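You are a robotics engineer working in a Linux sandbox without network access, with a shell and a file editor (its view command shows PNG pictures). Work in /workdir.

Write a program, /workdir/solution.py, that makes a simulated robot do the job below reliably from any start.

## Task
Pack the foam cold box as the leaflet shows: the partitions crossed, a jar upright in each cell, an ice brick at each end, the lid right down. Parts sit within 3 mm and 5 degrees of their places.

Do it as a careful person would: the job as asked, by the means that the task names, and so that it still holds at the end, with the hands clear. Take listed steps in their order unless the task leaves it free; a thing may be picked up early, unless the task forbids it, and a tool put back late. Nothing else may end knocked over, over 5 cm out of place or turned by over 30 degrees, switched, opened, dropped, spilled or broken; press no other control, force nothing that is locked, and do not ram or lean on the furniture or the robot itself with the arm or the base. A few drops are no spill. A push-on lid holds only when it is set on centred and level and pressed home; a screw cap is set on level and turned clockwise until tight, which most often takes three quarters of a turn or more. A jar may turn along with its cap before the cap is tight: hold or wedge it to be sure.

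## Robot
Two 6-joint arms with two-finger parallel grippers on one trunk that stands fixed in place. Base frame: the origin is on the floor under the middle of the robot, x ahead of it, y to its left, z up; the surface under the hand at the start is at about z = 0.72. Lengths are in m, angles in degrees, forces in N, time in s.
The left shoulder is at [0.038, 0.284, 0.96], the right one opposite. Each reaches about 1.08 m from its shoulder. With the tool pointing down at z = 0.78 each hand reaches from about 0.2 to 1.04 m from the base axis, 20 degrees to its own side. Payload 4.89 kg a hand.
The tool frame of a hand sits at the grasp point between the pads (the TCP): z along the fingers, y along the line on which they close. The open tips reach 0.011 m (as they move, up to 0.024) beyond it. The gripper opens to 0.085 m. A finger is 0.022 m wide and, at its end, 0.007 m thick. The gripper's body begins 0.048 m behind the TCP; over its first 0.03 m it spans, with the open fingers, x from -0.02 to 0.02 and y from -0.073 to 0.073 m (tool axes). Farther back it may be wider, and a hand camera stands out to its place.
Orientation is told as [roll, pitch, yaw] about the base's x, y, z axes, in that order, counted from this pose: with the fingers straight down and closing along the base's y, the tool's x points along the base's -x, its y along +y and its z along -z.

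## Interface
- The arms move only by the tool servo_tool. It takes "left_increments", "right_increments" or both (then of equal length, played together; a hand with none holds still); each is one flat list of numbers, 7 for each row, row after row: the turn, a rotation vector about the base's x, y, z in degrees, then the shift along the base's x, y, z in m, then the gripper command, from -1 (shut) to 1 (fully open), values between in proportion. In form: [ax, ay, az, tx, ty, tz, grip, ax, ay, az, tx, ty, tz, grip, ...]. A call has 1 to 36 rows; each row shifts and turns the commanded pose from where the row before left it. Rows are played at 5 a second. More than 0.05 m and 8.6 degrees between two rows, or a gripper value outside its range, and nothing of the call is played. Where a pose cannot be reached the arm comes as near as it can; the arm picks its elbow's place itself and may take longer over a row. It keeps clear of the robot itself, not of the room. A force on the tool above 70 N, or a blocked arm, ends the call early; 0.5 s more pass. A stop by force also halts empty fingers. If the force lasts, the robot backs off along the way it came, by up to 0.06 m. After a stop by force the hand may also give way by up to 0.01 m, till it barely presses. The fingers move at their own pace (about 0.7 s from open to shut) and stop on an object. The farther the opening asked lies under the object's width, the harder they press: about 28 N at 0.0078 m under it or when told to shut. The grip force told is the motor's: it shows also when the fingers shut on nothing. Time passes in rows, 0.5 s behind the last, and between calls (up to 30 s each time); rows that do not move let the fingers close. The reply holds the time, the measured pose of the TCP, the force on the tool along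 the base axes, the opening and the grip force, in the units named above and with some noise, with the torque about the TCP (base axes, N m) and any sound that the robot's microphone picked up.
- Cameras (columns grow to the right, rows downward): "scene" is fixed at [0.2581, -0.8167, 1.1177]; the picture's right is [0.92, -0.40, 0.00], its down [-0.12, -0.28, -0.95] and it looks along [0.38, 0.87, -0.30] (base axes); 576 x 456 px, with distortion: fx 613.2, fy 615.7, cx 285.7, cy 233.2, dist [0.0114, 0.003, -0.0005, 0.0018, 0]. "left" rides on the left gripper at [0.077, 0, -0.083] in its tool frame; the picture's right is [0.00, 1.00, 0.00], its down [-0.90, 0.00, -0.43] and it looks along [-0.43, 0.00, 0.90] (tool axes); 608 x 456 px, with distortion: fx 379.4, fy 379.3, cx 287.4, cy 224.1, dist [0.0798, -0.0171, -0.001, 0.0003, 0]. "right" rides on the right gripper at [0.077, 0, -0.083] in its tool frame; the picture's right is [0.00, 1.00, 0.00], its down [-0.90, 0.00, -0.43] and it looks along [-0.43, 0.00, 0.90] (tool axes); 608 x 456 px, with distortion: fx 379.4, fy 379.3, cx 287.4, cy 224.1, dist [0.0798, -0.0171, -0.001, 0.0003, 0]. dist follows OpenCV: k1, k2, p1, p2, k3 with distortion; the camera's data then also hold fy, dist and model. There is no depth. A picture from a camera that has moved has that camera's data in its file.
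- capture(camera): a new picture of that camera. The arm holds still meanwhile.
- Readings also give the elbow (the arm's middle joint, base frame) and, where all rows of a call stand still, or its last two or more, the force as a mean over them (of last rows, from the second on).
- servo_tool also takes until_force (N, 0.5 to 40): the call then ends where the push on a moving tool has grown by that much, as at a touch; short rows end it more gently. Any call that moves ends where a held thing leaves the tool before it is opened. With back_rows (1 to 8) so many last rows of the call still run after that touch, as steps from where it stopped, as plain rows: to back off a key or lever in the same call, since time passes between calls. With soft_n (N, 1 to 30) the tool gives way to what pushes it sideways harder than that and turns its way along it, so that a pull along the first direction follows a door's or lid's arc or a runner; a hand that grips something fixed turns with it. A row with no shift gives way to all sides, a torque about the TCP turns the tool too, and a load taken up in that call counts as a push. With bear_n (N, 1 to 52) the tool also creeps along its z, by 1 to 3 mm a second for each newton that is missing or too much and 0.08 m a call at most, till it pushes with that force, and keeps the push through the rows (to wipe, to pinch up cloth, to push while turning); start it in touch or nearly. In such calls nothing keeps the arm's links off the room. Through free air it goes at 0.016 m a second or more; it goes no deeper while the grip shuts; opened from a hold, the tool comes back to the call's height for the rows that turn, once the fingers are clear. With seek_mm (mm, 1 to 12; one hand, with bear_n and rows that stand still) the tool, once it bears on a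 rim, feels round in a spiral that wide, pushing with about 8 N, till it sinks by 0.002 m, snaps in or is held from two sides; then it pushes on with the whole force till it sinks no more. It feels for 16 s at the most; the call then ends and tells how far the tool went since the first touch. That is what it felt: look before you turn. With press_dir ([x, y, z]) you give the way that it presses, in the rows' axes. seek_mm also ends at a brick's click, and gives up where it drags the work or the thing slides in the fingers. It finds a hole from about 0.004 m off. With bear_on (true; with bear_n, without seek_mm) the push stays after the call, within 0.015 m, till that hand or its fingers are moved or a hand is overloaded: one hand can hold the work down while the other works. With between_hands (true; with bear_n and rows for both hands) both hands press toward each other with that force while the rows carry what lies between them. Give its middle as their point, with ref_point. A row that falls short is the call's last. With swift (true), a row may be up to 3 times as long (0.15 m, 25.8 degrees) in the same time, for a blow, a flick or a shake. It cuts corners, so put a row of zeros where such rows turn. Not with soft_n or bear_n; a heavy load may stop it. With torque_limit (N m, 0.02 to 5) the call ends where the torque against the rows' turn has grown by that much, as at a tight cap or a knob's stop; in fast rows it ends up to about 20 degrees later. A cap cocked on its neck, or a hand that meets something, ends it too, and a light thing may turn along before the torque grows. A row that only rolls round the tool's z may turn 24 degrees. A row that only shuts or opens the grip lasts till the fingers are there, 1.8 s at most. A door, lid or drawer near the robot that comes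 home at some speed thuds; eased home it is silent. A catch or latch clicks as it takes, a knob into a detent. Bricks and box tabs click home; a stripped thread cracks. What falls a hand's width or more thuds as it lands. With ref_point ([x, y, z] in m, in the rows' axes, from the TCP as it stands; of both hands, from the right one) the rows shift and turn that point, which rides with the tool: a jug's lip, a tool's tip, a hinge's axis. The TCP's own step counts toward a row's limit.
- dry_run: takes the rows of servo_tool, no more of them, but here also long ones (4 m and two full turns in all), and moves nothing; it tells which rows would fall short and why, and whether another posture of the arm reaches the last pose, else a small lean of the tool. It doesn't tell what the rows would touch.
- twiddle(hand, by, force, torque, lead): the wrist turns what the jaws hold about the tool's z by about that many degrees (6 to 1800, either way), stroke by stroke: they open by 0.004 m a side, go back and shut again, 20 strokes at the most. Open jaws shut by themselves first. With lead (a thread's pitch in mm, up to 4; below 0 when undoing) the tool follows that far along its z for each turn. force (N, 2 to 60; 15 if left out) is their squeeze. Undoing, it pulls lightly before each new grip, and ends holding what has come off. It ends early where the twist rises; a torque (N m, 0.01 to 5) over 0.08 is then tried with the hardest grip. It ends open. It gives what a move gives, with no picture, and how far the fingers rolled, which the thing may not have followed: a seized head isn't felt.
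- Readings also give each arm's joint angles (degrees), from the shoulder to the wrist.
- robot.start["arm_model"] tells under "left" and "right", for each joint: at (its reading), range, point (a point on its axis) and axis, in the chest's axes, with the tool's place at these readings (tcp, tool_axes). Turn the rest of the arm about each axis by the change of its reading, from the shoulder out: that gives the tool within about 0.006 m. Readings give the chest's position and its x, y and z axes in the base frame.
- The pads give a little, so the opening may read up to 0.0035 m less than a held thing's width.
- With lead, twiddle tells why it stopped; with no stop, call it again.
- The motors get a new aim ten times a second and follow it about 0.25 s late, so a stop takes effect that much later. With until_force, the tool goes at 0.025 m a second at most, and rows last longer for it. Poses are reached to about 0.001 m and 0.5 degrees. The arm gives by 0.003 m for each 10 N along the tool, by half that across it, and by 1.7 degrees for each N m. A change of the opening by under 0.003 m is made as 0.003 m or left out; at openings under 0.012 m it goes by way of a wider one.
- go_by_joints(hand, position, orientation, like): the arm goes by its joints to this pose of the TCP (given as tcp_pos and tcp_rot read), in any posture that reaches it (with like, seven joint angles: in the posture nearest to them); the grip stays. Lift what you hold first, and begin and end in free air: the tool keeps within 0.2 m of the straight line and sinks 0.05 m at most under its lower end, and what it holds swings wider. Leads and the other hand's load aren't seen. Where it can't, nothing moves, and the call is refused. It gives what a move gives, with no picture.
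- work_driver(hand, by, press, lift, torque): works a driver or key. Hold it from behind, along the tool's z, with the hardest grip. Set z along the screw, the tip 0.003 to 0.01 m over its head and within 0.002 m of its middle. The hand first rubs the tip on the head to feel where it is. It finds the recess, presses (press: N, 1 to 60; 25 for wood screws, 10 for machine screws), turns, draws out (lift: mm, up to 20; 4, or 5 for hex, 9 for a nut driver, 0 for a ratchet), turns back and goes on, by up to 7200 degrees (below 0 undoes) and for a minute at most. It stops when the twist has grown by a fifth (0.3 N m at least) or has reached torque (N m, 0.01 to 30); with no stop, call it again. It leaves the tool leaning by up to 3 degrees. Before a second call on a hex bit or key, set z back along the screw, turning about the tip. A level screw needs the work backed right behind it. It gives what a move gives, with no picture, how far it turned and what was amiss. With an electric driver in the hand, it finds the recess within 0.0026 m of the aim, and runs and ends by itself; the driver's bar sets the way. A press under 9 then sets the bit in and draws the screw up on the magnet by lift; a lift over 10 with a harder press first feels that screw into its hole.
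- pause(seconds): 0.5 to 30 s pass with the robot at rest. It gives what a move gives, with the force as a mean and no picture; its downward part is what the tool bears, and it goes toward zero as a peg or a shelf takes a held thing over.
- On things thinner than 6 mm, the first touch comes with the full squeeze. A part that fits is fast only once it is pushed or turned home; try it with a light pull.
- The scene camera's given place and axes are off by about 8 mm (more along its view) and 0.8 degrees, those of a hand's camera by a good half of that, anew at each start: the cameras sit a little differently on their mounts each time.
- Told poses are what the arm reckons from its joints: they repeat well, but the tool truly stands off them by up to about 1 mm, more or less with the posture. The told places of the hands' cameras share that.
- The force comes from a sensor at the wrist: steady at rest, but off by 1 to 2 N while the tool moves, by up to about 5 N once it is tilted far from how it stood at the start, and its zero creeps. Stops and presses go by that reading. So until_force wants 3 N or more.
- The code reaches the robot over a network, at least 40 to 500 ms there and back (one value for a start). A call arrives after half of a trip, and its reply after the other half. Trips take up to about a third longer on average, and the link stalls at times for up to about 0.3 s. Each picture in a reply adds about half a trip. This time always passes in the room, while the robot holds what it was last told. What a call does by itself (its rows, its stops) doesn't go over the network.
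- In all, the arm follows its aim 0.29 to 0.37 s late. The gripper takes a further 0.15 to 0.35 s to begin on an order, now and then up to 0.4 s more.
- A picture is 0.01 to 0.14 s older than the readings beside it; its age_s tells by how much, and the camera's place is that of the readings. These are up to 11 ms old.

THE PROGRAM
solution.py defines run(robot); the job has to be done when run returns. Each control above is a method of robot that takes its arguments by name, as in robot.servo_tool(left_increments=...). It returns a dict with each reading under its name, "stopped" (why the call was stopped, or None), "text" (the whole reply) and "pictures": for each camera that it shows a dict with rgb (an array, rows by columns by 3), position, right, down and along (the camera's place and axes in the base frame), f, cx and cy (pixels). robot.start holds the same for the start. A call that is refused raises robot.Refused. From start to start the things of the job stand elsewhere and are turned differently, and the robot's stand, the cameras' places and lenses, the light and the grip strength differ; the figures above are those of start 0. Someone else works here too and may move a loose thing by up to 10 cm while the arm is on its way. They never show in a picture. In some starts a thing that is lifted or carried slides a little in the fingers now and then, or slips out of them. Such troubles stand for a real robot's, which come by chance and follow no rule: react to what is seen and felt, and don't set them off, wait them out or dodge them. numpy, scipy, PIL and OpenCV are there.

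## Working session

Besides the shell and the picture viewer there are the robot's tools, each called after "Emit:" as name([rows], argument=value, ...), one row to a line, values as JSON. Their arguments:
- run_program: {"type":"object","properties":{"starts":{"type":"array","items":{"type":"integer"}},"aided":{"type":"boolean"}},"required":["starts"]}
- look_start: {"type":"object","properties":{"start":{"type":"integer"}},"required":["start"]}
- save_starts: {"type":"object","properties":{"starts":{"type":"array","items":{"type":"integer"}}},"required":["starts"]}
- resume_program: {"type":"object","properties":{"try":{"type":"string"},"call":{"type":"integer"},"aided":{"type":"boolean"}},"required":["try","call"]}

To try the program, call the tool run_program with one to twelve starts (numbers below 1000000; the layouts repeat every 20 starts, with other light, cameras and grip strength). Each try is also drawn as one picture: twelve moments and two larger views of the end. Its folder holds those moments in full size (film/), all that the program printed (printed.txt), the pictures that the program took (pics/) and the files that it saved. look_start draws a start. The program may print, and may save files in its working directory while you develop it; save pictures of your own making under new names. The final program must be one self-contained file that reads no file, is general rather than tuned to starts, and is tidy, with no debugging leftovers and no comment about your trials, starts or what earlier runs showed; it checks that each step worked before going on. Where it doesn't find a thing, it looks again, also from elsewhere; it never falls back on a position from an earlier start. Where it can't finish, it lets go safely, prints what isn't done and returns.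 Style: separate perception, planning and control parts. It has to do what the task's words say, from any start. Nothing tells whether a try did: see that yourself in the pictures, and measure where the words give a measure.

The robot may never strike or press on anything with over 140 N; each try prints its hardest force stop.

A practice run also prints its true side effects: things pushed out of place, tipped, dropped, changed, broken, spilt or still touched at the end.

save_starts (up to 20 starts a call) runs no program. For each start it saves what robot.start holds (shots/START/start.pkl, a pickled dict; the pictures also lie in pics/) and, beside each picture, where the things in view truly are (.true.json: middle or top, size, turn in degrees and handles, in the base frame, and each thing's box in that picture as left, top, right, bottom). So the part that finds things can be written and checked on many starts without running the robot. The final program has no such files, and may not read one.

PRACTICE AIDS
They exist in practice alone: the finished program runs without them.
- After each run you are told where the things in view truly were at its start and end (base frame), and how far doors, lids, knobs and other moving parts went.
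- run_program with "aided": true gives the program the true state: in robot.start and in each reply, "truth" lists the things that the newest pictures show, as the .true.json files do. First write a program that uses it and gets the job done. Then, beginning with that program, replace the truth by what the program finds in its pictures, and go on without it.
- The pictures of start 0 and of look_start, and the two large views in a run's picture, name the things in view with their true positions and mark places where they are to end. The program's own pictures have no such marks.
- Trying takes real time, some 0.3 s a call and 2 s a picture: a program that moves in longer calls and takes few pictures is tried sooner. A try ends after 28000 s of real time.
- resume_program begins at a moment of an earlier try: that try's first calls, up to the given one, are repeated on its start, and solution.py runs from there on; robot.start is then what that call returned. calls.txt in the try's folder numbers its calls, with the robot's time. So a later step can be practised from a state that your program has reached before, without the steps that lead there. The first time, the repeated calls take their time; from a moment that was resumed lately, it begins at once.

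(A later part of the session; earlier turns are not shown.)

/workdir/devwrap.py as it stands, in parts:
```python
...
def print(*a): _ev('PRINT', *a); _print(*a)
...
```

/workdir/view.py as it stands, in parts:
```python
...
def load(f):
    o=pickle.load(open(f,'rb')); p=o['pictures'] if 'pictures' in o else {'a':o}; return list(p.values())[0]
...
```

```bash
cd /workdir && grep -v '^$' runs/019_start50/printed.txt; grep -v '^$' runs/018_start50/printed.txt | cut -c1-200; cat slides.py
```

```text
[0.757  0.3075 0.7984]
19: 20.9/8.2 20.5/5.3 20.5/5.4 up 20.5/4.8 up 20.5/5.1 up 20.5/5.4 up 20.5/5.4 [0.757, 0.308, 0.799]
0: 20.5/23.9 16.3/24.0 16.0/24.0 up 16.0/23.8 up 16.0/23.4 up 16.0/23.9 up 16.0/24.0 [0.757, 0.308, 0.799]
23: 24.3/5.7 24.7/4.6! 23.9/2.8 up 23.6/1.7 up 23.6/1.4 up 23.6/1.5 up 23.6/1.1 [0.756, 0.309, 0.799]
20: 21.3/7.3 21.3/4.4 21.3/4.6 up 21.3/4.6 up 21.3/4.5 up 21.3/4.4 up 21.3/3.8 [0.757, 0.309, 0.799]
19: 20.5/6.3 20.5/6.1 20.5/5.9 up 20.5/5.6 up 20.5/6.4 up 20.5/5.9 up 20.5/5.5 [0.757, 0.309, 0.799]
0: 20.1/23.3 16.3/24.0 16.0/23.1 up 16.0/24.2 up 16.0/23.7 up 16.0/23.4 up 16.0/23.7 [0.757, 0.308, 0.799]
23: 30.0/0.1 24.7/4.1! 23.9/2.2 up 23.6/1.7 up 23.6/1.8 up 23.6/1.4 up 23.6/1.2 [0.757, 0.308, 0.797]
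20: 21.7/7.6 21.3/3.8 21.3/4.6 up 21.3/4.2 up 21.3/4.1 up 21.3/4.1 up 21.3/3.8 [0.757, 0.308, 0.799]
19: 20.9/7.6 20.5/5.0 20.5/4.9 up 20.5/4.9 up 20.5/5.2 up 20.5/5.2 up 20.5/5.5 [0.757, 0.308, 0.798]
0: 20.1/23.2 16.3/22.9 16.0/22.8 up 16.0/24.1 up 16.0/23.5 up 16.0/23.9 up 16.0/24.2 [0.757, 0.308, 0.798]
23: 33.1/0.1 24.7/6.6! 23.6/3.9 up 23.2/2.4 up 22.8/2.2 up 22.8/2.6 up 22.8/2.3 [0.756, 0.308, 0.799]
20: 21.3/3.6 21.3/4.3 21.3/3.9 up 21.3/3.5 up 21.3/3.9 up 21.3/4.1 up 21.3/4.0 [0.757, 0.308, 0.799]
19: 20.9/6.2 20.5/5.7 20.5/5.7 up 20.5/5.4 up 20.5/5.1 up 20.5/5.7 up 20.5/5.1 [0.757, 0.308, 0.799]
0: 19.8/23.2 16.3/23.7 16.0/23.7 up 16.0/23.5 up 16.0/23.8 up 16.0/24.0 up 16.0/23.7 [0.756, 0.308, 0.798]
23: 23.9/5.5 31.9/0.8! 23.9/4.7 up 25.8/0.9! up 22.8/0.1 up 22.8/0.0 up 22.8/0.0 [0.757, 0.306, 0.759]
20: 21.3/5.2 21.3/2.9 21.7/3.5 up 21.7/4.4 up 21.3/4.4 up 21.3/4.0 up 21.3/3.9 [0.757, 0.306, 0.798]
19: 20.9/6.4 20.5/6.4 20.5/5.4 up 20.5/6.1 up 20.5/5.6 up 20.5/5.5 up 20.5/5.6 [0.757, 0.306, 0.799]
0: 19.8/23.2 16.3/24.1 16.0/23.7 up 16.0/23.8 up 16.0/23.7 up 16.0/24.2 up 16.0/23.7 [0.756, 0.306, 0.799]
23: 24.3/5.7 31.5/1.4! 23.9/4.6 up 23.2/0.0! up 23.2/0.0 up 23.2/0.1 up 23.2/0.0 [0.756, 0.306, 0.759]
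20: 21.3/5.3 21.3/2.6 21.3/3.8 up 21.3/3.8 up 21.3/3.8 up 21.3/4.7 up 21.3/3.9 [0.757, 0.306, 0.799]
19: 20.5/6.2 20.5/5.8 20.5/5.8 up 20.5/4.5 up 20.5/5.6 up 20.5/5.7 up 20.5/5.8 [0.757, 0.306, 0.799]
0: 20.1/23.3 16.3/23.1 16.0/24.3 up 16.0/23.8 up 16.0/23.1 up 16.0/23.2 up 16.0/23.6 [0.757, 0.306, 0.799]
23: 24.3/6.0 25.1/5.3! 22.0/19.6 up 23.2/0.1! up 23.2/0.0 up 23.2/0.0 up 23.2/0.0 [0.757, 0.306, 0.759]
20: 21.3/6.3 21.3/4.2 21.3/4.4 up 21.3/4.5 up 21.3/3.9 up 21.3/4.9 up 21.3/4.4 [0.757, 0.306, 0.799]
19: 20.9/7.8 20.5/6.0 20.5/5.4 up 20.5/5.1 up 20.5/4.9 up 20.5/4.8 up 20.5/4.8 [0.757, 0.306, 0.799]
0: 19.4/23.5 16.3/23.6 16.0/23.7 up 16.0/23.5 up 16.0/23.9 up 16.0/23.6 up 16.0/24.0 [0.757, 0.306, 0.799]
23: 23.9/5.4 33.1/0.0! 23.9/5.0 up 23.2/2.9 up 23.2/1.7 up 22.8/2.4 up 22.8/2.0 [0.757, 0.305, 0.799]
20: 21.3/5.3 21.3/4.1 21.3/4.4 up 21.3/3.7 up 21.3/4.5 up 21.3/4.2 up 21.3/3.7 [0.757, 0.305, 0.799]
[0.757  0.3075 0.7984]
23: 23.2/2.2 31.2/1.2! 23.9/4.7 23.2/3.1 23.2/2.2 23.2/2.3 up 23.2/2.3 up 22.8/2.4 [([0.756, 0.308, 0.799], [0.25, 0.16, 0.06], 0)]
     [([0.757, 0.308, 0.759], [0.25, 0.16, 0.06], 0)]
23: 23.9/4.9 32.7/0.9! 23.6/6.7 32.7/0.1! 23.9/4.1 23.2/2.9 up 23.2/2.1 up 23.2/2.5 [([0.756, 0.308, 0.798], [0.25, 0.16, 0.06], 0)]
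     [([0.757, 0.308, 0.759], [0.25, 0.16, 0.06], 0)]
22: 22.8/3.3 31.9/0.0! 22.8/2.1 22.8/1.9 22.8/2.4 22.8/2.5 up 22.8/1.9 up 22.8/1.8 [([0.757, 0.308, 0.798], [0.25, 0.16, 0.06], 0)]
     [([0.757, 0.309, 0.759], [0.25, 0.16, 0.06], 0)]
22: 22.8/2.1 22.8/2.2 22.8/2.3 22.8/2.6 22.8/2.4 22.8/2.1 up 22.8/1.8 up 22.8/2.6 [([0.757, 0.308, 0.799], [0.25, 0.16, 0.06], 0)]
     [([0.757, 0.308, 0.759], [0.25, 0.16, 0.06], 0)]
21: 22.0/4.1 22.0/3.9 21.7/4.0 21.7/3.2 21.7/4.0 21.7/3.5 up 21.7/3.0 up 29.3/1.9! [([0.756, 0.308, 0.759], [0.25, 0.16, 0.06], 0)]
     [([0.756, 0.308, 0.759], [0.25, 0.16, 0.06], 0)]
21: 22.0/3.6 22.0/4.0 22.0/3.2 22.0/3.8 22.0/3.6 22.0/3.2 up 22.0/3.7 up 21.7/2.7 [([0.757, 0.308, 0.799], [0.25, 0.16, 0.06], 0)]
     [([0.757, 0.308, 0.759], [0.25, 0.16, 0.06], 0)]
20: 21.3/3.8 21.3/4.3 21.3/3.9 21.3/4.1 21.3/3.8 21.3/4.1 up 21.3/3.8 up 21.3/4.2 [([0.757, 0.308, 0.799], [0.25, 0.16, 0.06], 0)]
     [([0.757, 0.308, 0.759], [0.25, 0.16, 0.06], 0)]
19: 20.9/8.1 20.5/6.1 20.5/5.9 20.5/6.2 20.5/5.4 20.5/5.9 up 20.5/5.7 up 20.5/5.0 [([0.757, 0.308, 0.799], [0.25, 0.16, 0.06], 0)]
     [([0.757, 0.308, 0.759], [0.25, 0.16, 0.06], 0)]
17: 19.4/11.6 19.4/7.0 19.8/7.5 19.8/7.7 19.8/7.4 19.8/7.7 up 19.4/7.2 up 19.4/7.5 [([0.757, 0.308, 0.799], [0.25, 0.16, 0.06], 0)]
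     [([0.757, 0.308, 0.759], [0.25, 0.16, 0.06], 0)]
0: 20.1/22.9 16.3/23.5 16.0/24.0 16.0/24.4 16.0/23.9 16.0/23.9 up 16.0/23.9 up 16.0/23.9 [([0.757, 0.308, 0.799], [0.25, 0.16, 0.06], 0)]
     [([0.757, 0.308, 0.759], [0.25, 0.16, 0.06], 0)]
import pickle,sys,glob,numpy as np
from scipy.spatial.transform import Rotation as Rot
K=('short partition','long partition','crab roe jar','blue ice brick','foam lid')
for r in sorted(glob.glob('runs/%s_*'%sys.argv[1])):
    m=pickle.load(open(r+'/meta.pkl','rb')); L=m['log']; out=[]
    for i,l in enumerate(L):
        if 'grasp/shut_on/set' in l['tag'] and l['w']<0.03 and l['w']!=0.016:
            s=l['side']; p=np.array(l['o'][s+'_tcp_pos']); c=[t for t in l['o']['truth'] if t['name'] in K]
            if not c: continue
            t=min(c,key=lambda t:np.linalg.norm(p-t['centre'])); d0=p[2]-t['centre'][2]; seq=[]; last=0; t0=l['o']['t']
            for k in L[i+1:]:
                if k['side']!=s: continue
                if k['w']!=l['w']: break
                p=np.array(k['o'][s+'_tcp_pos']); c=[u for u in k['o']['truth'] if u['name']==t['name']]
                if not c: continue
                u=min(c,key=lambda t:np.linalg.norm(p-t['centre'])); d=(p[2]-u['centre'][2]-d0)*1000
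                if abs(d-last)>1.6 or u['tilt']>4:
                    seq.append('%s+%.0fs z%.3f:%.0f/t%d'%(k['tag'].split('/')[-3],k['o']['t']-t0,p[2],d,u['tilt'])); last=d
                    if d>30: break
            if seq: out.append('%s@%d %s'%(t['name'].split()[-1 if t['name'][0] in 'cbf' else 0],i,' '.join(seq[:4])))
    print(r[5:],' | '.join(out))
```

```bash
cd /workdir && cat > t33.py <<'E'
import pickle,glob,sys,numpy as np,collections
# every carried jar/brick/card: anomalies in width/force without sabotage
tot=collections.Counter()
for r in sorted(sum((glob.glob('runs/%s'%a) for a in sys.argv[1:]),[])):
    try: m=pickle.load(open(r+'/meta.pkl','rb'))
    except Exception: continue
    L=m['log']; ev={}
    for c,k,t in m['ev']:
        if t.startswith('PRINT Setback'): ev.setdefault(c,[]).append(t[13:])
    i=0; out=[]
    while i<len(L):
        l=L[i]
        if l['tag'].startswith('take/grasp/shut_on'):
            s=l['side']; w0=l['o'][s+'_gripper_width']; line='  %d:'%i; odd=False; sab=False
            while i<len(L) and 'let_go' not in L[i]['tag'] and 'look_from' not in L[i]['tag']:
                o=L[i]['o']; w=o[s+'_gripper_width']
                if any('dropper' in e for e in ev.get(i,[])): sab=True; break
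                odd|=abs(w-w0)>.0015 or 'left the tool' in (o['stopped'] or '')
                line+=' %s %.1f/%.1f%s'%(L[i]['tag'].split('/')[1][:5],w*1000,o[s+'_gripper_force'],'!' if 'left the tool' in (o['stopped'] or '') else '')
                i+=1
                if any('dropper' not in e for e in ev.get(i,[])): line+=' LOST'; break
            kind='card' if w0<.01 else 'brick' if w0<.035 else 'jar'
            tot[kind]+=1; tot[kind+' odd']+=odd; tot[kind+' lost']+='LOST' in line
            if odd: print(r[5:],kind,line)
        i+=1
print(tot)
E
python3 t33.py '024_*' '020_*' '017_*' '011_*' '004_*' | cut -c1-220
```

```text
011_start30 brick   121: grasp 26.0/32.7 rise 26.0/32.9 move 26.0/32.6 move 26.0/32.4 set_d 21.3/33.0 set_d 21.3/32.7 set_d 21.3/33.1 LOST
011_start33 jar   78: grasp 46.8/39.0 rise 28.4/2.1! rise 0.0/31.1 LOST
011_start33 brick   138: grasp 26.0/38.8 rise 0.0/29.5! rise 0.0/29.9 LOST
011_start34 jar   109: grasp 46.8/24.0 rise 46.8/24.2 move 21.9/1.8! move 0.0/17.8 LOST
011_start38 brick   130: grasp 26.1/30.2 rise 0.0/23.9! rise 0.0/24.5 LOST
017_start53 jar   186: grasp 46.4/41.7 rise 35.7/0.0!
024_start48 jar   57: grasp 46.8/37.2 rise 35.6/0.1!
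024_start55 jar   85: grasp 46.9/40.6 rise 0.7/2.0! rise 0.0/32.8 LOST
024_start56 brick   161: grasp 26.0/41.5 rise 0.0/29.9! rise 0.0/29.7 LOST
024_start87 brick   169: grasp 26.0/42.1 rise 0.0/30.6! rise 0.0/29.8 LOST
Counter({'jar': 214, 'brick': 102, 'card': 94, 'jar odd': 5, 'brick odd': 5, 'brick lost': 5, 'jar lost': 3, 'card odd': 0, 'card lost': 0})
```

```bash
cd /workdir && wc -l src/*.py && cat src/d_plan.py src/e_control.py
```

```text
   85 src/a_geometry.py
  154 src/b_shapes.py
  514 src/c_vision.py
  254 src/d_plan.py
  193 src/e_control.py
  580 src/f_job.py
 1780 total


# ============================================================================
# Planning: where the parts go, how they are held and from where they are seen.
# ============================================================================

FLOOR = 0.014       # the box's floor above its foot
LID_SEAT = 0.062    # the lid's foot above the box's when it is right down
LID_GUIDE = 0.025   # an opening that lets the lid take its true shape and still keeps it centred
CARRY = TABLE + 0.104   # a carried part's foot clears everything on the table at this height
TRAVEL = TABLE + 0.16   # and so does an empty hand with its TCP at this one


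@dataclass
class Handling:
    height: float           # of the TCP above the part's foot
    approach: float         # opening on the way down
    widths: tuple           # least and greatest opening read while it is held
    release: float          # opening to let go
    distance: float         # from which it is measured
    look_turn: float = 0.0  # the hand's yaw for that, from the part's
    along: float = 0.0      # of the TCP from the part's middle
    squeezes: tuple = (0, 0)    # openings asked for holding it, tried in turn
    tolerance: float = 0.003    # how far from its place it may be seen to stand


# The long partition is held off its middle, so that the fingers pass the short one.
# The lid is held lightly, as a firm grip squashes it out of shape.
HANDLING = {
    SHORT_CARD: Handling(0.049, 0.016, (0.001, 0.005), release=0.018, distance=0.22, look_turn=90),
    LONG_CARD: Handling(0.049, 0.016, (0.001, 0.005), release=0.018, distance=0.22, look_turn=90, along=-0.02),
    JAR: Handling(0.075, 0.066, (0.044, 0.049), release=0.056, distance=0.2, tolerance=0.002),
    BRICK: Handling(0.069, 0.046, (0.024, 0.028), release=0.036, distance=0.22, tolerance=0.0023),
    LID: Handling(0.069, 0.04, (0.016, 0.026), release=0.04, distance=0.32, look_turn=90, squeezes=(0.02, 0.018)),
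}
PARTITIONS = (SHORT_CARD, LONG_CARD)


@dataclass(eq=False)
class Place:
    shape: Shape
    pose: np.ndarray    # in the box's frame


CONTENTS = [Place(SHORT_CARD, upright(0, 0, FLOOR, -90)), Place(LONG_CARD, upright(0, 0, FLOOR)),
            *[Place(JAR, upright(x, y, FLOOR, -90)) for y in (-0.0308, 0.0308) for x in (0.0348, -0.0348)],
            *[Place(BRICK, upright(x, 0, FLOOR, -90)) for x in (0.0905, -0.0905)]]
LID_PLACE = Place(LID, upright(z=LID_SEAT))

# Spots that together show one half of the table, for y on that side.
SWEEP = [(0.64, 0.3), (0.8, 0.3), (0.7, 0.02), (0.48, 0.3), (0.52, 0.02), (0.7, 0.54), (0.86, 0.06)]
# Distance, yaw and lean of views of the box.
OVERHEAD_VIEW = (0.29, 0, 0)
CALIBRATION_VIEWS = [(0.31, 70, 0), (0.31, -70, 0), (0.24, 0, 0), (0.26, -20, 20)]
INSPECTION_VIEWS = [(0.26, 35, 20), (0.26, -35, 20)]
FALLEN_VIEWS = [(0.27, 65, 12), (0.27, 0, -44), (0.27, -65, 12)]


def pointing(position, yaw=0.0, lean=0.0):
    """A tool pose with the fingers down, leaning away from the camera's side by `lean`."""
    return frame(position, Rotation.from_euler("yz", [-lean, yaw], degrees=True).as_matrix() @ DOWN)


def viewpoint(target, distance, yaw=0.0, lean=0.0):
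    """The tool pose that shows `target` in the part of the picture that the fingers leave free."""
    sight = CAMERA_PLACE + distance * np.array([-np.sin(np.radians(18)), 0, np.cos(np.radians(18))])
    tool = pointing((0, 0, 0), yaw, lean)
    tool[:3, 3] = target - tool[:3, :3] @ sight
    return tool


def box_viewpoint(box, distance, yaw, lean):
    return viewpoint(top_of(BOX, box), distance, wrap(yaw_of(box) - 90) + yaw, lean)


def at_height(pose, z):
    return upright(z=z - pose[2, 3]) @ pose


def facing(pose, yaw):
    """The pose itself or its half turn, whichever has its yaw nearer to `yaw`."""
    return pose if abs(wrap(yaw_of(pose) - yaw, period=360)) <= 90 else pose @ upright(yaw=180)


def tool_on_part(shape, lean):
    handling = HANDLING[shape]
    return pointing((handling.along, 0, handling.height), 0, lean)


def inside(box, pose, margin=0.0):
    return bool(np.all(np.abs(relative(box, pose)[:2, 3]) - margin < (0.125, 0.08)))


def misplacement(shape, pose, target):
    """How far the worst point of a part is from where it belongs, seen from above."""
    if shape.round:
        return apart(pose, target)
    ends = np.outer((-1, 1), (shape.points[:, 0].max(), 0, 0))
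    return np.linalg.norm((apply(facing(pose, yaw_of(target)), ends) - apply(target, ends))[:, :2], axis=1).max()


def consensus(shape, poses):
    """The mean of those sightings of a part that another one bears out; None if there are none."""
    agreed = [pose for pose in poses if sum(misplacement(shape, pose, other) < 0.003 for other in poses) > 1]
    if not agreed:
        return None
    return upright(*np.mean([pose[:3, 3] for pose in agreed], axis=0),
                   np.mean([wrap(yaw_of(pose), yaw_of(agreed[0])) for pose in agreed]))


# ============================================================================
# Planning for a fallen part: how to take it, turn it and stand it up again.
# ============================================================================

MOST_SLANT = 36     # a part can be stood up by a tool that leans so much from its axis


@functools.cache
def gripper(width, opening):
    """The room that the hand takes up while it shuts from `opening` to `width`, in the tool's frame."""
    tip, inner, outer = tip_length(width), width / 2, opening / 2
    solids = [Solid(0.02, max(outer + 0.031, 0.062), -0.08, -0.048), Solid(0.045, 0, -0.2, -0.078),
              Solid(0.035, 0.025, -0.115, -0.062, x=0.068)]
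    for half_x, thickness, back in ((0.011, 0.0075, 0), (0.011, 0.0135, 0.007), (0.02, 0.032, 0.039)):
        solids += [Solid(half_x, (outer + thickness - inner) / 2, -0.05, tip - back, y=side * (outer + thickness + inner) / 2)
                   for side in (-1, 1)]
    return Shape("gripper", [], solids, top=0, rest=0, sure=0)


def clearance(shape, pose, points):
    return distance_to(shape.solids, apply(np.linalg.inv(pose), points)).min()


@dataclass(eq=False)
class Grip:
    tool: np.ndarray    # in the part's frame
    width: float
    opening: float
    flaw: float         # grows as the hold is shallower, tighter to enter and farther off the part's middle

    def slant(self):
        return 180 - tilt_of(self.tool)

    @property
    def room(self):
        return gripper(self.width, self.opening)


@functools.cache
def grips_on(shape):
    """The ways to hold a jar or a brick, from all sides."""
    if shape.round:
        pinches = [((0, 0, z), upright(yaw=yaw), 0.047 if z > 0.055 else 0.05)
                   for z in (0.007, 0.016, 0.028, 0.045, 0.063) for yaw in range(0, 360, 15)]
        pinches += [(shape.middle, nudge((0, 0, 0, roll, 0, 0)), shape.top) for roll in (-90, 90)]
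    else:
        pinches = [((x, 0, z), upright(yaw=yaw), 0.026)
                   for x in (-0.049, -0.036, -0.018, 0, 0.018, 0.036, 0.049)
                   for z in (0.007, 0.02, 0.033, 0.046, 0.059) for yaw in (0, 180)]
        pinches += [((x, 0, 0.033), nudge((0, 0, 0, roll, 0, 0)), 0.066)
                    for x in (-0.049, -0.036, -0.023, 0.023, 0.036, 0.049) for roll in (-90, 90)]
    grips = []
    for (point, axes, width), angle, depth in itertools.product(pinches, range(0, 360, 15), (0.012, 0.005)):
        tool = frame(point) @ axes @ nudge((0, 0, 0, 0, angle, 0)) @ upright(z=depth - tip_length(width))
        if apply(np.linalg.inv(tool), shape.points)[:, 2].min() > -0.04:
            flaw = np.linalg.norm(np.subtract(point, shape.middle)) / 0.05 + (depth < 0.01) + 3 * (width > 0.07)
            grips += [Grip(tool, width, min(width + gap, FULL_OPENING), flaw + tightness)
                      for gap, tightness in ((0.018, 0), (0.009, 0.8))]
    return grips


def unhindered(shape, pose, obstacles, tried):
    """A standing part's pose, turned if it is round, so that the usual grip passes its neighbours; None if it can't."""
    room = gripper(HANDLING[shape].widths[0], HANDLING[shape].approach)
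    for yaw in (0, 90, 45, -45) if shape.round else (0,):
        tool = pose @ upright(yaw=yaw) @ tool_on_part(shape, 0)
        if clearance(room, tool, obstacles) > 0.002 and all(alike(tool, other) < 0.5 for other in tried):
            return pose @ upright(yaw=yaw)
    return None


def pickups(shape, pose, obstacles, tried, margin):
    """Grips that get at a part lying at `pose`, the best first; those like the `tried` tool poses come late."""
    def cost(grip):
        tool = pose @ grip.tool
        likeness = sum(alike(tool, other) for other in tried)
        handovers = np.digitize(grip.slant, (MOST_SLANT, 125))
        return grip.flaw + ((180 - tilt_of(tool)) / 18) ** 2 + (twist_of(tool) / 180) ** 2 + 2 * handovers + 3 * likeness

    obstacles = obstacles[np.linalg.norm(obstacles - pose[:3, 3], axis=1) < 0.22]
    obstacles = np.vstack([obstacles, (0, 0, 0)])
    for grip in sorted((grip for grip in grips_on(shape) if tilt_of(pose @ grip.tool) > 138), key=cost):
        tool = pose @ grip.tool
        if (abs(twist_of(tool)) < 176 and apply(tool, grip.room.skin(0.004)[0])[:, 2].min() > TABLE + 0.007
                and clearance(grip.room, tool, obstacles) > margin):
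            yield grip


def way_out(shape, pose, obstacles):
    """The level direction that leads a part away from what it lies against; None if it lies free."""
    local = apply(np.linalg.inv(pose), obstacles)
    near = local[distance_to(shape.solids, local) < 0.02]
    if not len(near):
        return None
    slope = [np.mean(distance_to(shape.solids, near - 0.001 * axis) - distance_to(shape.solids, near + 0.001 * axis))
             for axis in pose[:2, :3]]
    return np.append(slope, 0) / (np.linalg.norm(slope) + 1e-12)


@functools.cache
def handovers(shape, held, outward):
    """Grips that the hands take in turn till one can stand the part up, each with the part's turn for passing it.

    The two tools then lean toward each other, each from its own side. None if there is no such way.
    """
    if held.slant < MOST_SLANT:
        return []
    giver = apply(held.tool, held.room.skin(0.005)[0])
    grips = [grip for grip in grips_on(shape) if grip.slant < held.slant - 25 and not MOST_SLANT < grip.slant < 70
             and -0.55 < grip.tool[:3, 2] @ held.tool[:3, 2] < 0.3]
    options = []
    for grip in sorted(grips, key=lambda grip: grip.flaw + grip.slant / 12)[:300]:
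        half = np.arccos(grip.tool[:3, 2] @ held.tool[:3, 2]) / 2
        wanted = [(0, side * outward * np.sin(half), -np.cos(half)) for side in (-1, 1)]
        turn = frame(rotation=Rotation.align_vectors(wanted, [held.tool[:3, 2], grip.tool[:3, 2]])[0].as_matrix())
        twists = np.abs([twist_of(turn @ held.tool), twist_of(turn @ grip.tool)])
        room = min(clearance(grip.room, grip.tool, giver), 0.014) if twists.max() < 125 else 0
        if room > 0.005:
            options.append((grip.flaw + grip.slant / 12 + twists[1] / 180 - room / 0.005, grip, turn))
    for _, grip, turn in sorted(options, key=lambda option: option[0])[:6]:
        rest = handovers(shape, grip, -outward)
        if rest is not None:
            return [(grip, turn @ frame(-shape.middle)), *rest]
    return None


def resting_places(shape, grip, spots, obstacles):
    """Poses in which to set a part down on these spots, the best first: upright if the grip allows, else as it hangs."""
    def option(spot, turn):
        pose = upright(*spot[:2, 3]) @ turn @ frame(-shape.middle)
        pose = upright(z=spot[2, 3] - foot_of(shape, pose)) @ pose
        room = min(clearance(shape, pose, obstacles), clearance(grip.room, pose @ grip.tool, obstacles), 0.02)
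        return (twist_of(pose @ grip.tool) / 120) ** 2 - room / 0.003 if room > 0.003 else np.inf, pose

    options = []
    for rank, spot in enumerate(spots):
        if grip.slant < MOST_SLANT:
            turns = [upright(yaw=yaw_of(spot) + yaw) for yaw in range(0, 360, 30 if shape.round else 180)]
        else:
            turns = [frame(rotation=pointing((0, 0, 0), yaw)[:3, :3] @ grip.tool[:3, :3].T) for yaw in (-90, 90)]
        cost, pose = min((option(spot, turn) for turn in turns), key=lambda option: option[0])
        options.append((cost + rank / 8, pose))
    return [pose for cost, pose in sorted(options, key=lambda option: option[0]) if cost < np.inf]


# ============================================================================
# Control: one arm with its gripper and camera.
# ============================================================================

class Setback(Exception):
    """A step went wrong in a way that another attempt may mend."""


@dataclass
class Load:
    shape: Shape
    pose: np.ndarray    # in the tool's frame
    origin: np.ndarray  # where it may be set down again
    release: float      # opening to let go


class Hand:
    def __init__(self, robot, side):
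        self.robot, self.side = robot, side
        self.outward = 1 if side == "left" else -1
        self.read(robot.start)
        self.aim, self.opening = self.pose, FULL_OPENING
        self.mount, self.calibrated = np.eye(4), False
        self.load = None
        self.parked = False

    def read(self, reply):
        turn = Rotation.from_euler("xyz", reply[self.side + "_tcp_rot"], degrees=True)
        self.pose = frame(reply[self.side + "_tcp_pos"], turn.as_matrix() @ DOWN)
        self.width = reply[self.side + "_gripper_width"]
        self.grip_force = reply[self.side + "_gripper_force"]

    def step(self, start, goal):
        turn = Rotation.from_matrix(goal[:3, :3] @ start[:3, :3].T).as_rotvec(degrees=True)
        return np.append(turn, goal[:3, 3] - start[:3, 3])

    def increments(self, steps):
        command = 2 * self.opening / FULL_OPENING - 1
        return {self.side + "_increments": [float(value) for step in steps for value in (*step, command)]}

    def play(self, goal, shares, **options):
        """Goes toward `goal` in rows that take these shares of the way; tells why it was stopped, if it was."""
        step, self.parked = self.step(self.aim, goal), False
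        for first in range(0, len(shares), 36):
            try:
                reply = self.robot.servo_tool(**self.increments(np.outer(shares[first:first + 36], step)), **options)
            except self.robot.Refused as refusal:
                raise Setback(f"the {self.side} arm refused a move") from refusal
            self.read(reply)
            if reply["stopped"]:
                if "row's line" in reply["stopped"] and step[3:].any():
                    share = (self.pose[:3, 3] - self.aim[:3, 3]) @ step[3:] / (step[3:] @ step[3:])
                    self.aim = frame(self.aim[:3, 3] + share * step[3:], self.aim[:3, :3])
                else:
                    self.aim = self.pose
                return reply["stopped"]
        self.aim = goal
        return None

    def rest(self, rows=3):
        for _ in range(3):
            if not self.play(self.aim, np.zeros(rows)):
                break

    def set_opening(self, opening):
        if opening != self.opening:
            self.opening = opening
            self.rest()

    def holds(self, least, greatest=FULL_OPENING):
        if not (least < self.width < greatest and self.grip_force > 0.6):
            self.rest(6)
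        return least < self.width < greatest and self.grip_force > 0.6

    def check_load(self):
        if self.load and not self.holds(min(HANDLING[self.load.shape].widths[0], 0.01)):
            name, self.load = self.load.shape.name, None
            raise Setback(f"the {name} slipped out of the fingers")

    def move(self, goal):
        """A straight, smooth move through free air, as near to `goal` as the arm gets."""
        for attempt in range(5):
            step = self.step(self.aim, goal)
            rows = int(np.ceil(1.5 * max(np.linalg.norm(step[3:]) / 0.04, np.linalg.norm(step[:3]) / 8.4, 0.1)))
            times = np.linspace(0, 1, rows + 1)
            stopped = self.play(goal, np.append(np.diff(times ** 2 * (3 - 2 * times)), 0))
            self.check_load()
            if stopped and "left the tool" not in stopped:
                raise Setback(f"the {self.side} arm was {stopped}")
            if not stopped:
                miss = self.step(self.pose, goal)
                if np.linalg.norm(miss[3:]) < 0.0015 and np.linalg.norm(miss[:3]) < 1:
                    return
                self.aim = self.pose
                if attempt:
                    return

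    def lower(self, goal, force, pace=0.005):
        """A slow move that ends at a touch; tells whether there was one."""
        for _ in range(5):
            rows = int(np.linalg.norm(self.step(self.aim, goal)[3:]) / pace) + 1
            stopped = self.play(goal, np.full(rows, 1 / rows), until_force=force)
            if not stopped or "left the tool" not in stopped:
                break
            self.check_load()
        return bool(stopped)

    def feel_toward(self, goal, force):
        """Moves the open fingers round a part; tells whether they got there."""
        return not self.lower(goal, force) or relative(self.pose, goal)[2, 3] < 0.005

    def set_down(self, goal, force):
        """Lowers to a touch, and once more if the arm has strayed sideways on its way."""
        touched = self.lower(goal, force)
        stray = self.pose[:2, 3] - goal[:2, 3]
        if not touched or np.linalg.norm(stray) < 0.0006:
            return touched
        self.move(upright(*-stray, 0.005) @ self.aim)
        return self.lower(upright(*-stray) @ goal, force)

    def press(self, tool, force):
        """Presses with shut fingers near this pose; gives the height at which they then lightly touch."""
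        self.move(upright(z=0.035) @ tool)
        self.set_opening(0)
        self.lower(upright(z=-0.035) @ tool, force, pace=0.0025)
        self.move(upright(z=0.025) @ tool)
        self.rest(8)
        if not self.lower(upright(z=-0.008) @ tool, 3.5):
            return -np.inf
        return apply(self.pose, [(side * 0.009, 0, tip_length(0)) for side in (-1, 1)])[:, 2].min()

    def rise(self):
        """Goes straight up till the fingers and their load are above everything."""
        short = TRAVEL - self.aim[2, 3]
        if self.load:
            short = CARRY - foot_of(self.load.shape, self.aim @ self.load.pose)
        if short > 0.002:
            self.move(upright(z=short) @ self.aim)

    def travel(self, goal):
        self.rise()
        for pose in self.route(self.aim, goal):
            self.move(pose)

    @staticmethod
    def route(start, goal):
        """The poses to pass, so that the wrist does not turn the short way round into its stop."""
        if abs(twist_of(goal) - twist_of(start)) < 150:
            return [goal]
        return [pointing((start[:3, 3] + goal[:3, 3]) / 2, (twist_of(goal) + twist_of(start)) / 2), goal]

    @property
    def lean(self):
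        return np.degrees(np.arcsin(-self.aim[2, 0]))

    def park(self):
        if not self.parked:
            self.travel(pointing((0.45, 0.42 * self.outward, TABLE + 0.33)))
            self.parked = True

    def reaches(self, goals):
        """Whether the arm gets to all of these poses with a little to spare."""
        shoulder = np.array([0.04, 0.4 * self.outward, 0])
        path = [self.aim]
        for goal in goals:
            away = (goal[:3, 3] - shoulder) * (1, 1, 0)
            path += self.route(path[-1], frame(0.012 * away / np.linalg.norm(away)) @ goal)
        steps = [self.step(start, goal) for start, goal in zip(path, path[1:])]
        try:
            return "fall short" not in self.robot.dry_run(**self.increments(steps))["text"]
        except self.robot.Refused:
            return False

    def look(self):
        view = View(self.robot.capture(camera=self.side)["pictures"][self.side], self.mount)
        view.hide_fingers(self.pose, self.width)
        return view

    def hide_load(self, view):
        if self.load:
            points = apply(self.pose @ self.load.pose, self.load.shape.points)
            view.hide(np.vstack([points, points - (0, 0, 0.008)]))

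    def look_from(self, tool):
        self.rise()
        if not self.load:
            self.opening = FULL_OPENING
        self.travel(tool)
        view = self.look()
        self.hide_load(view)
        return view
```

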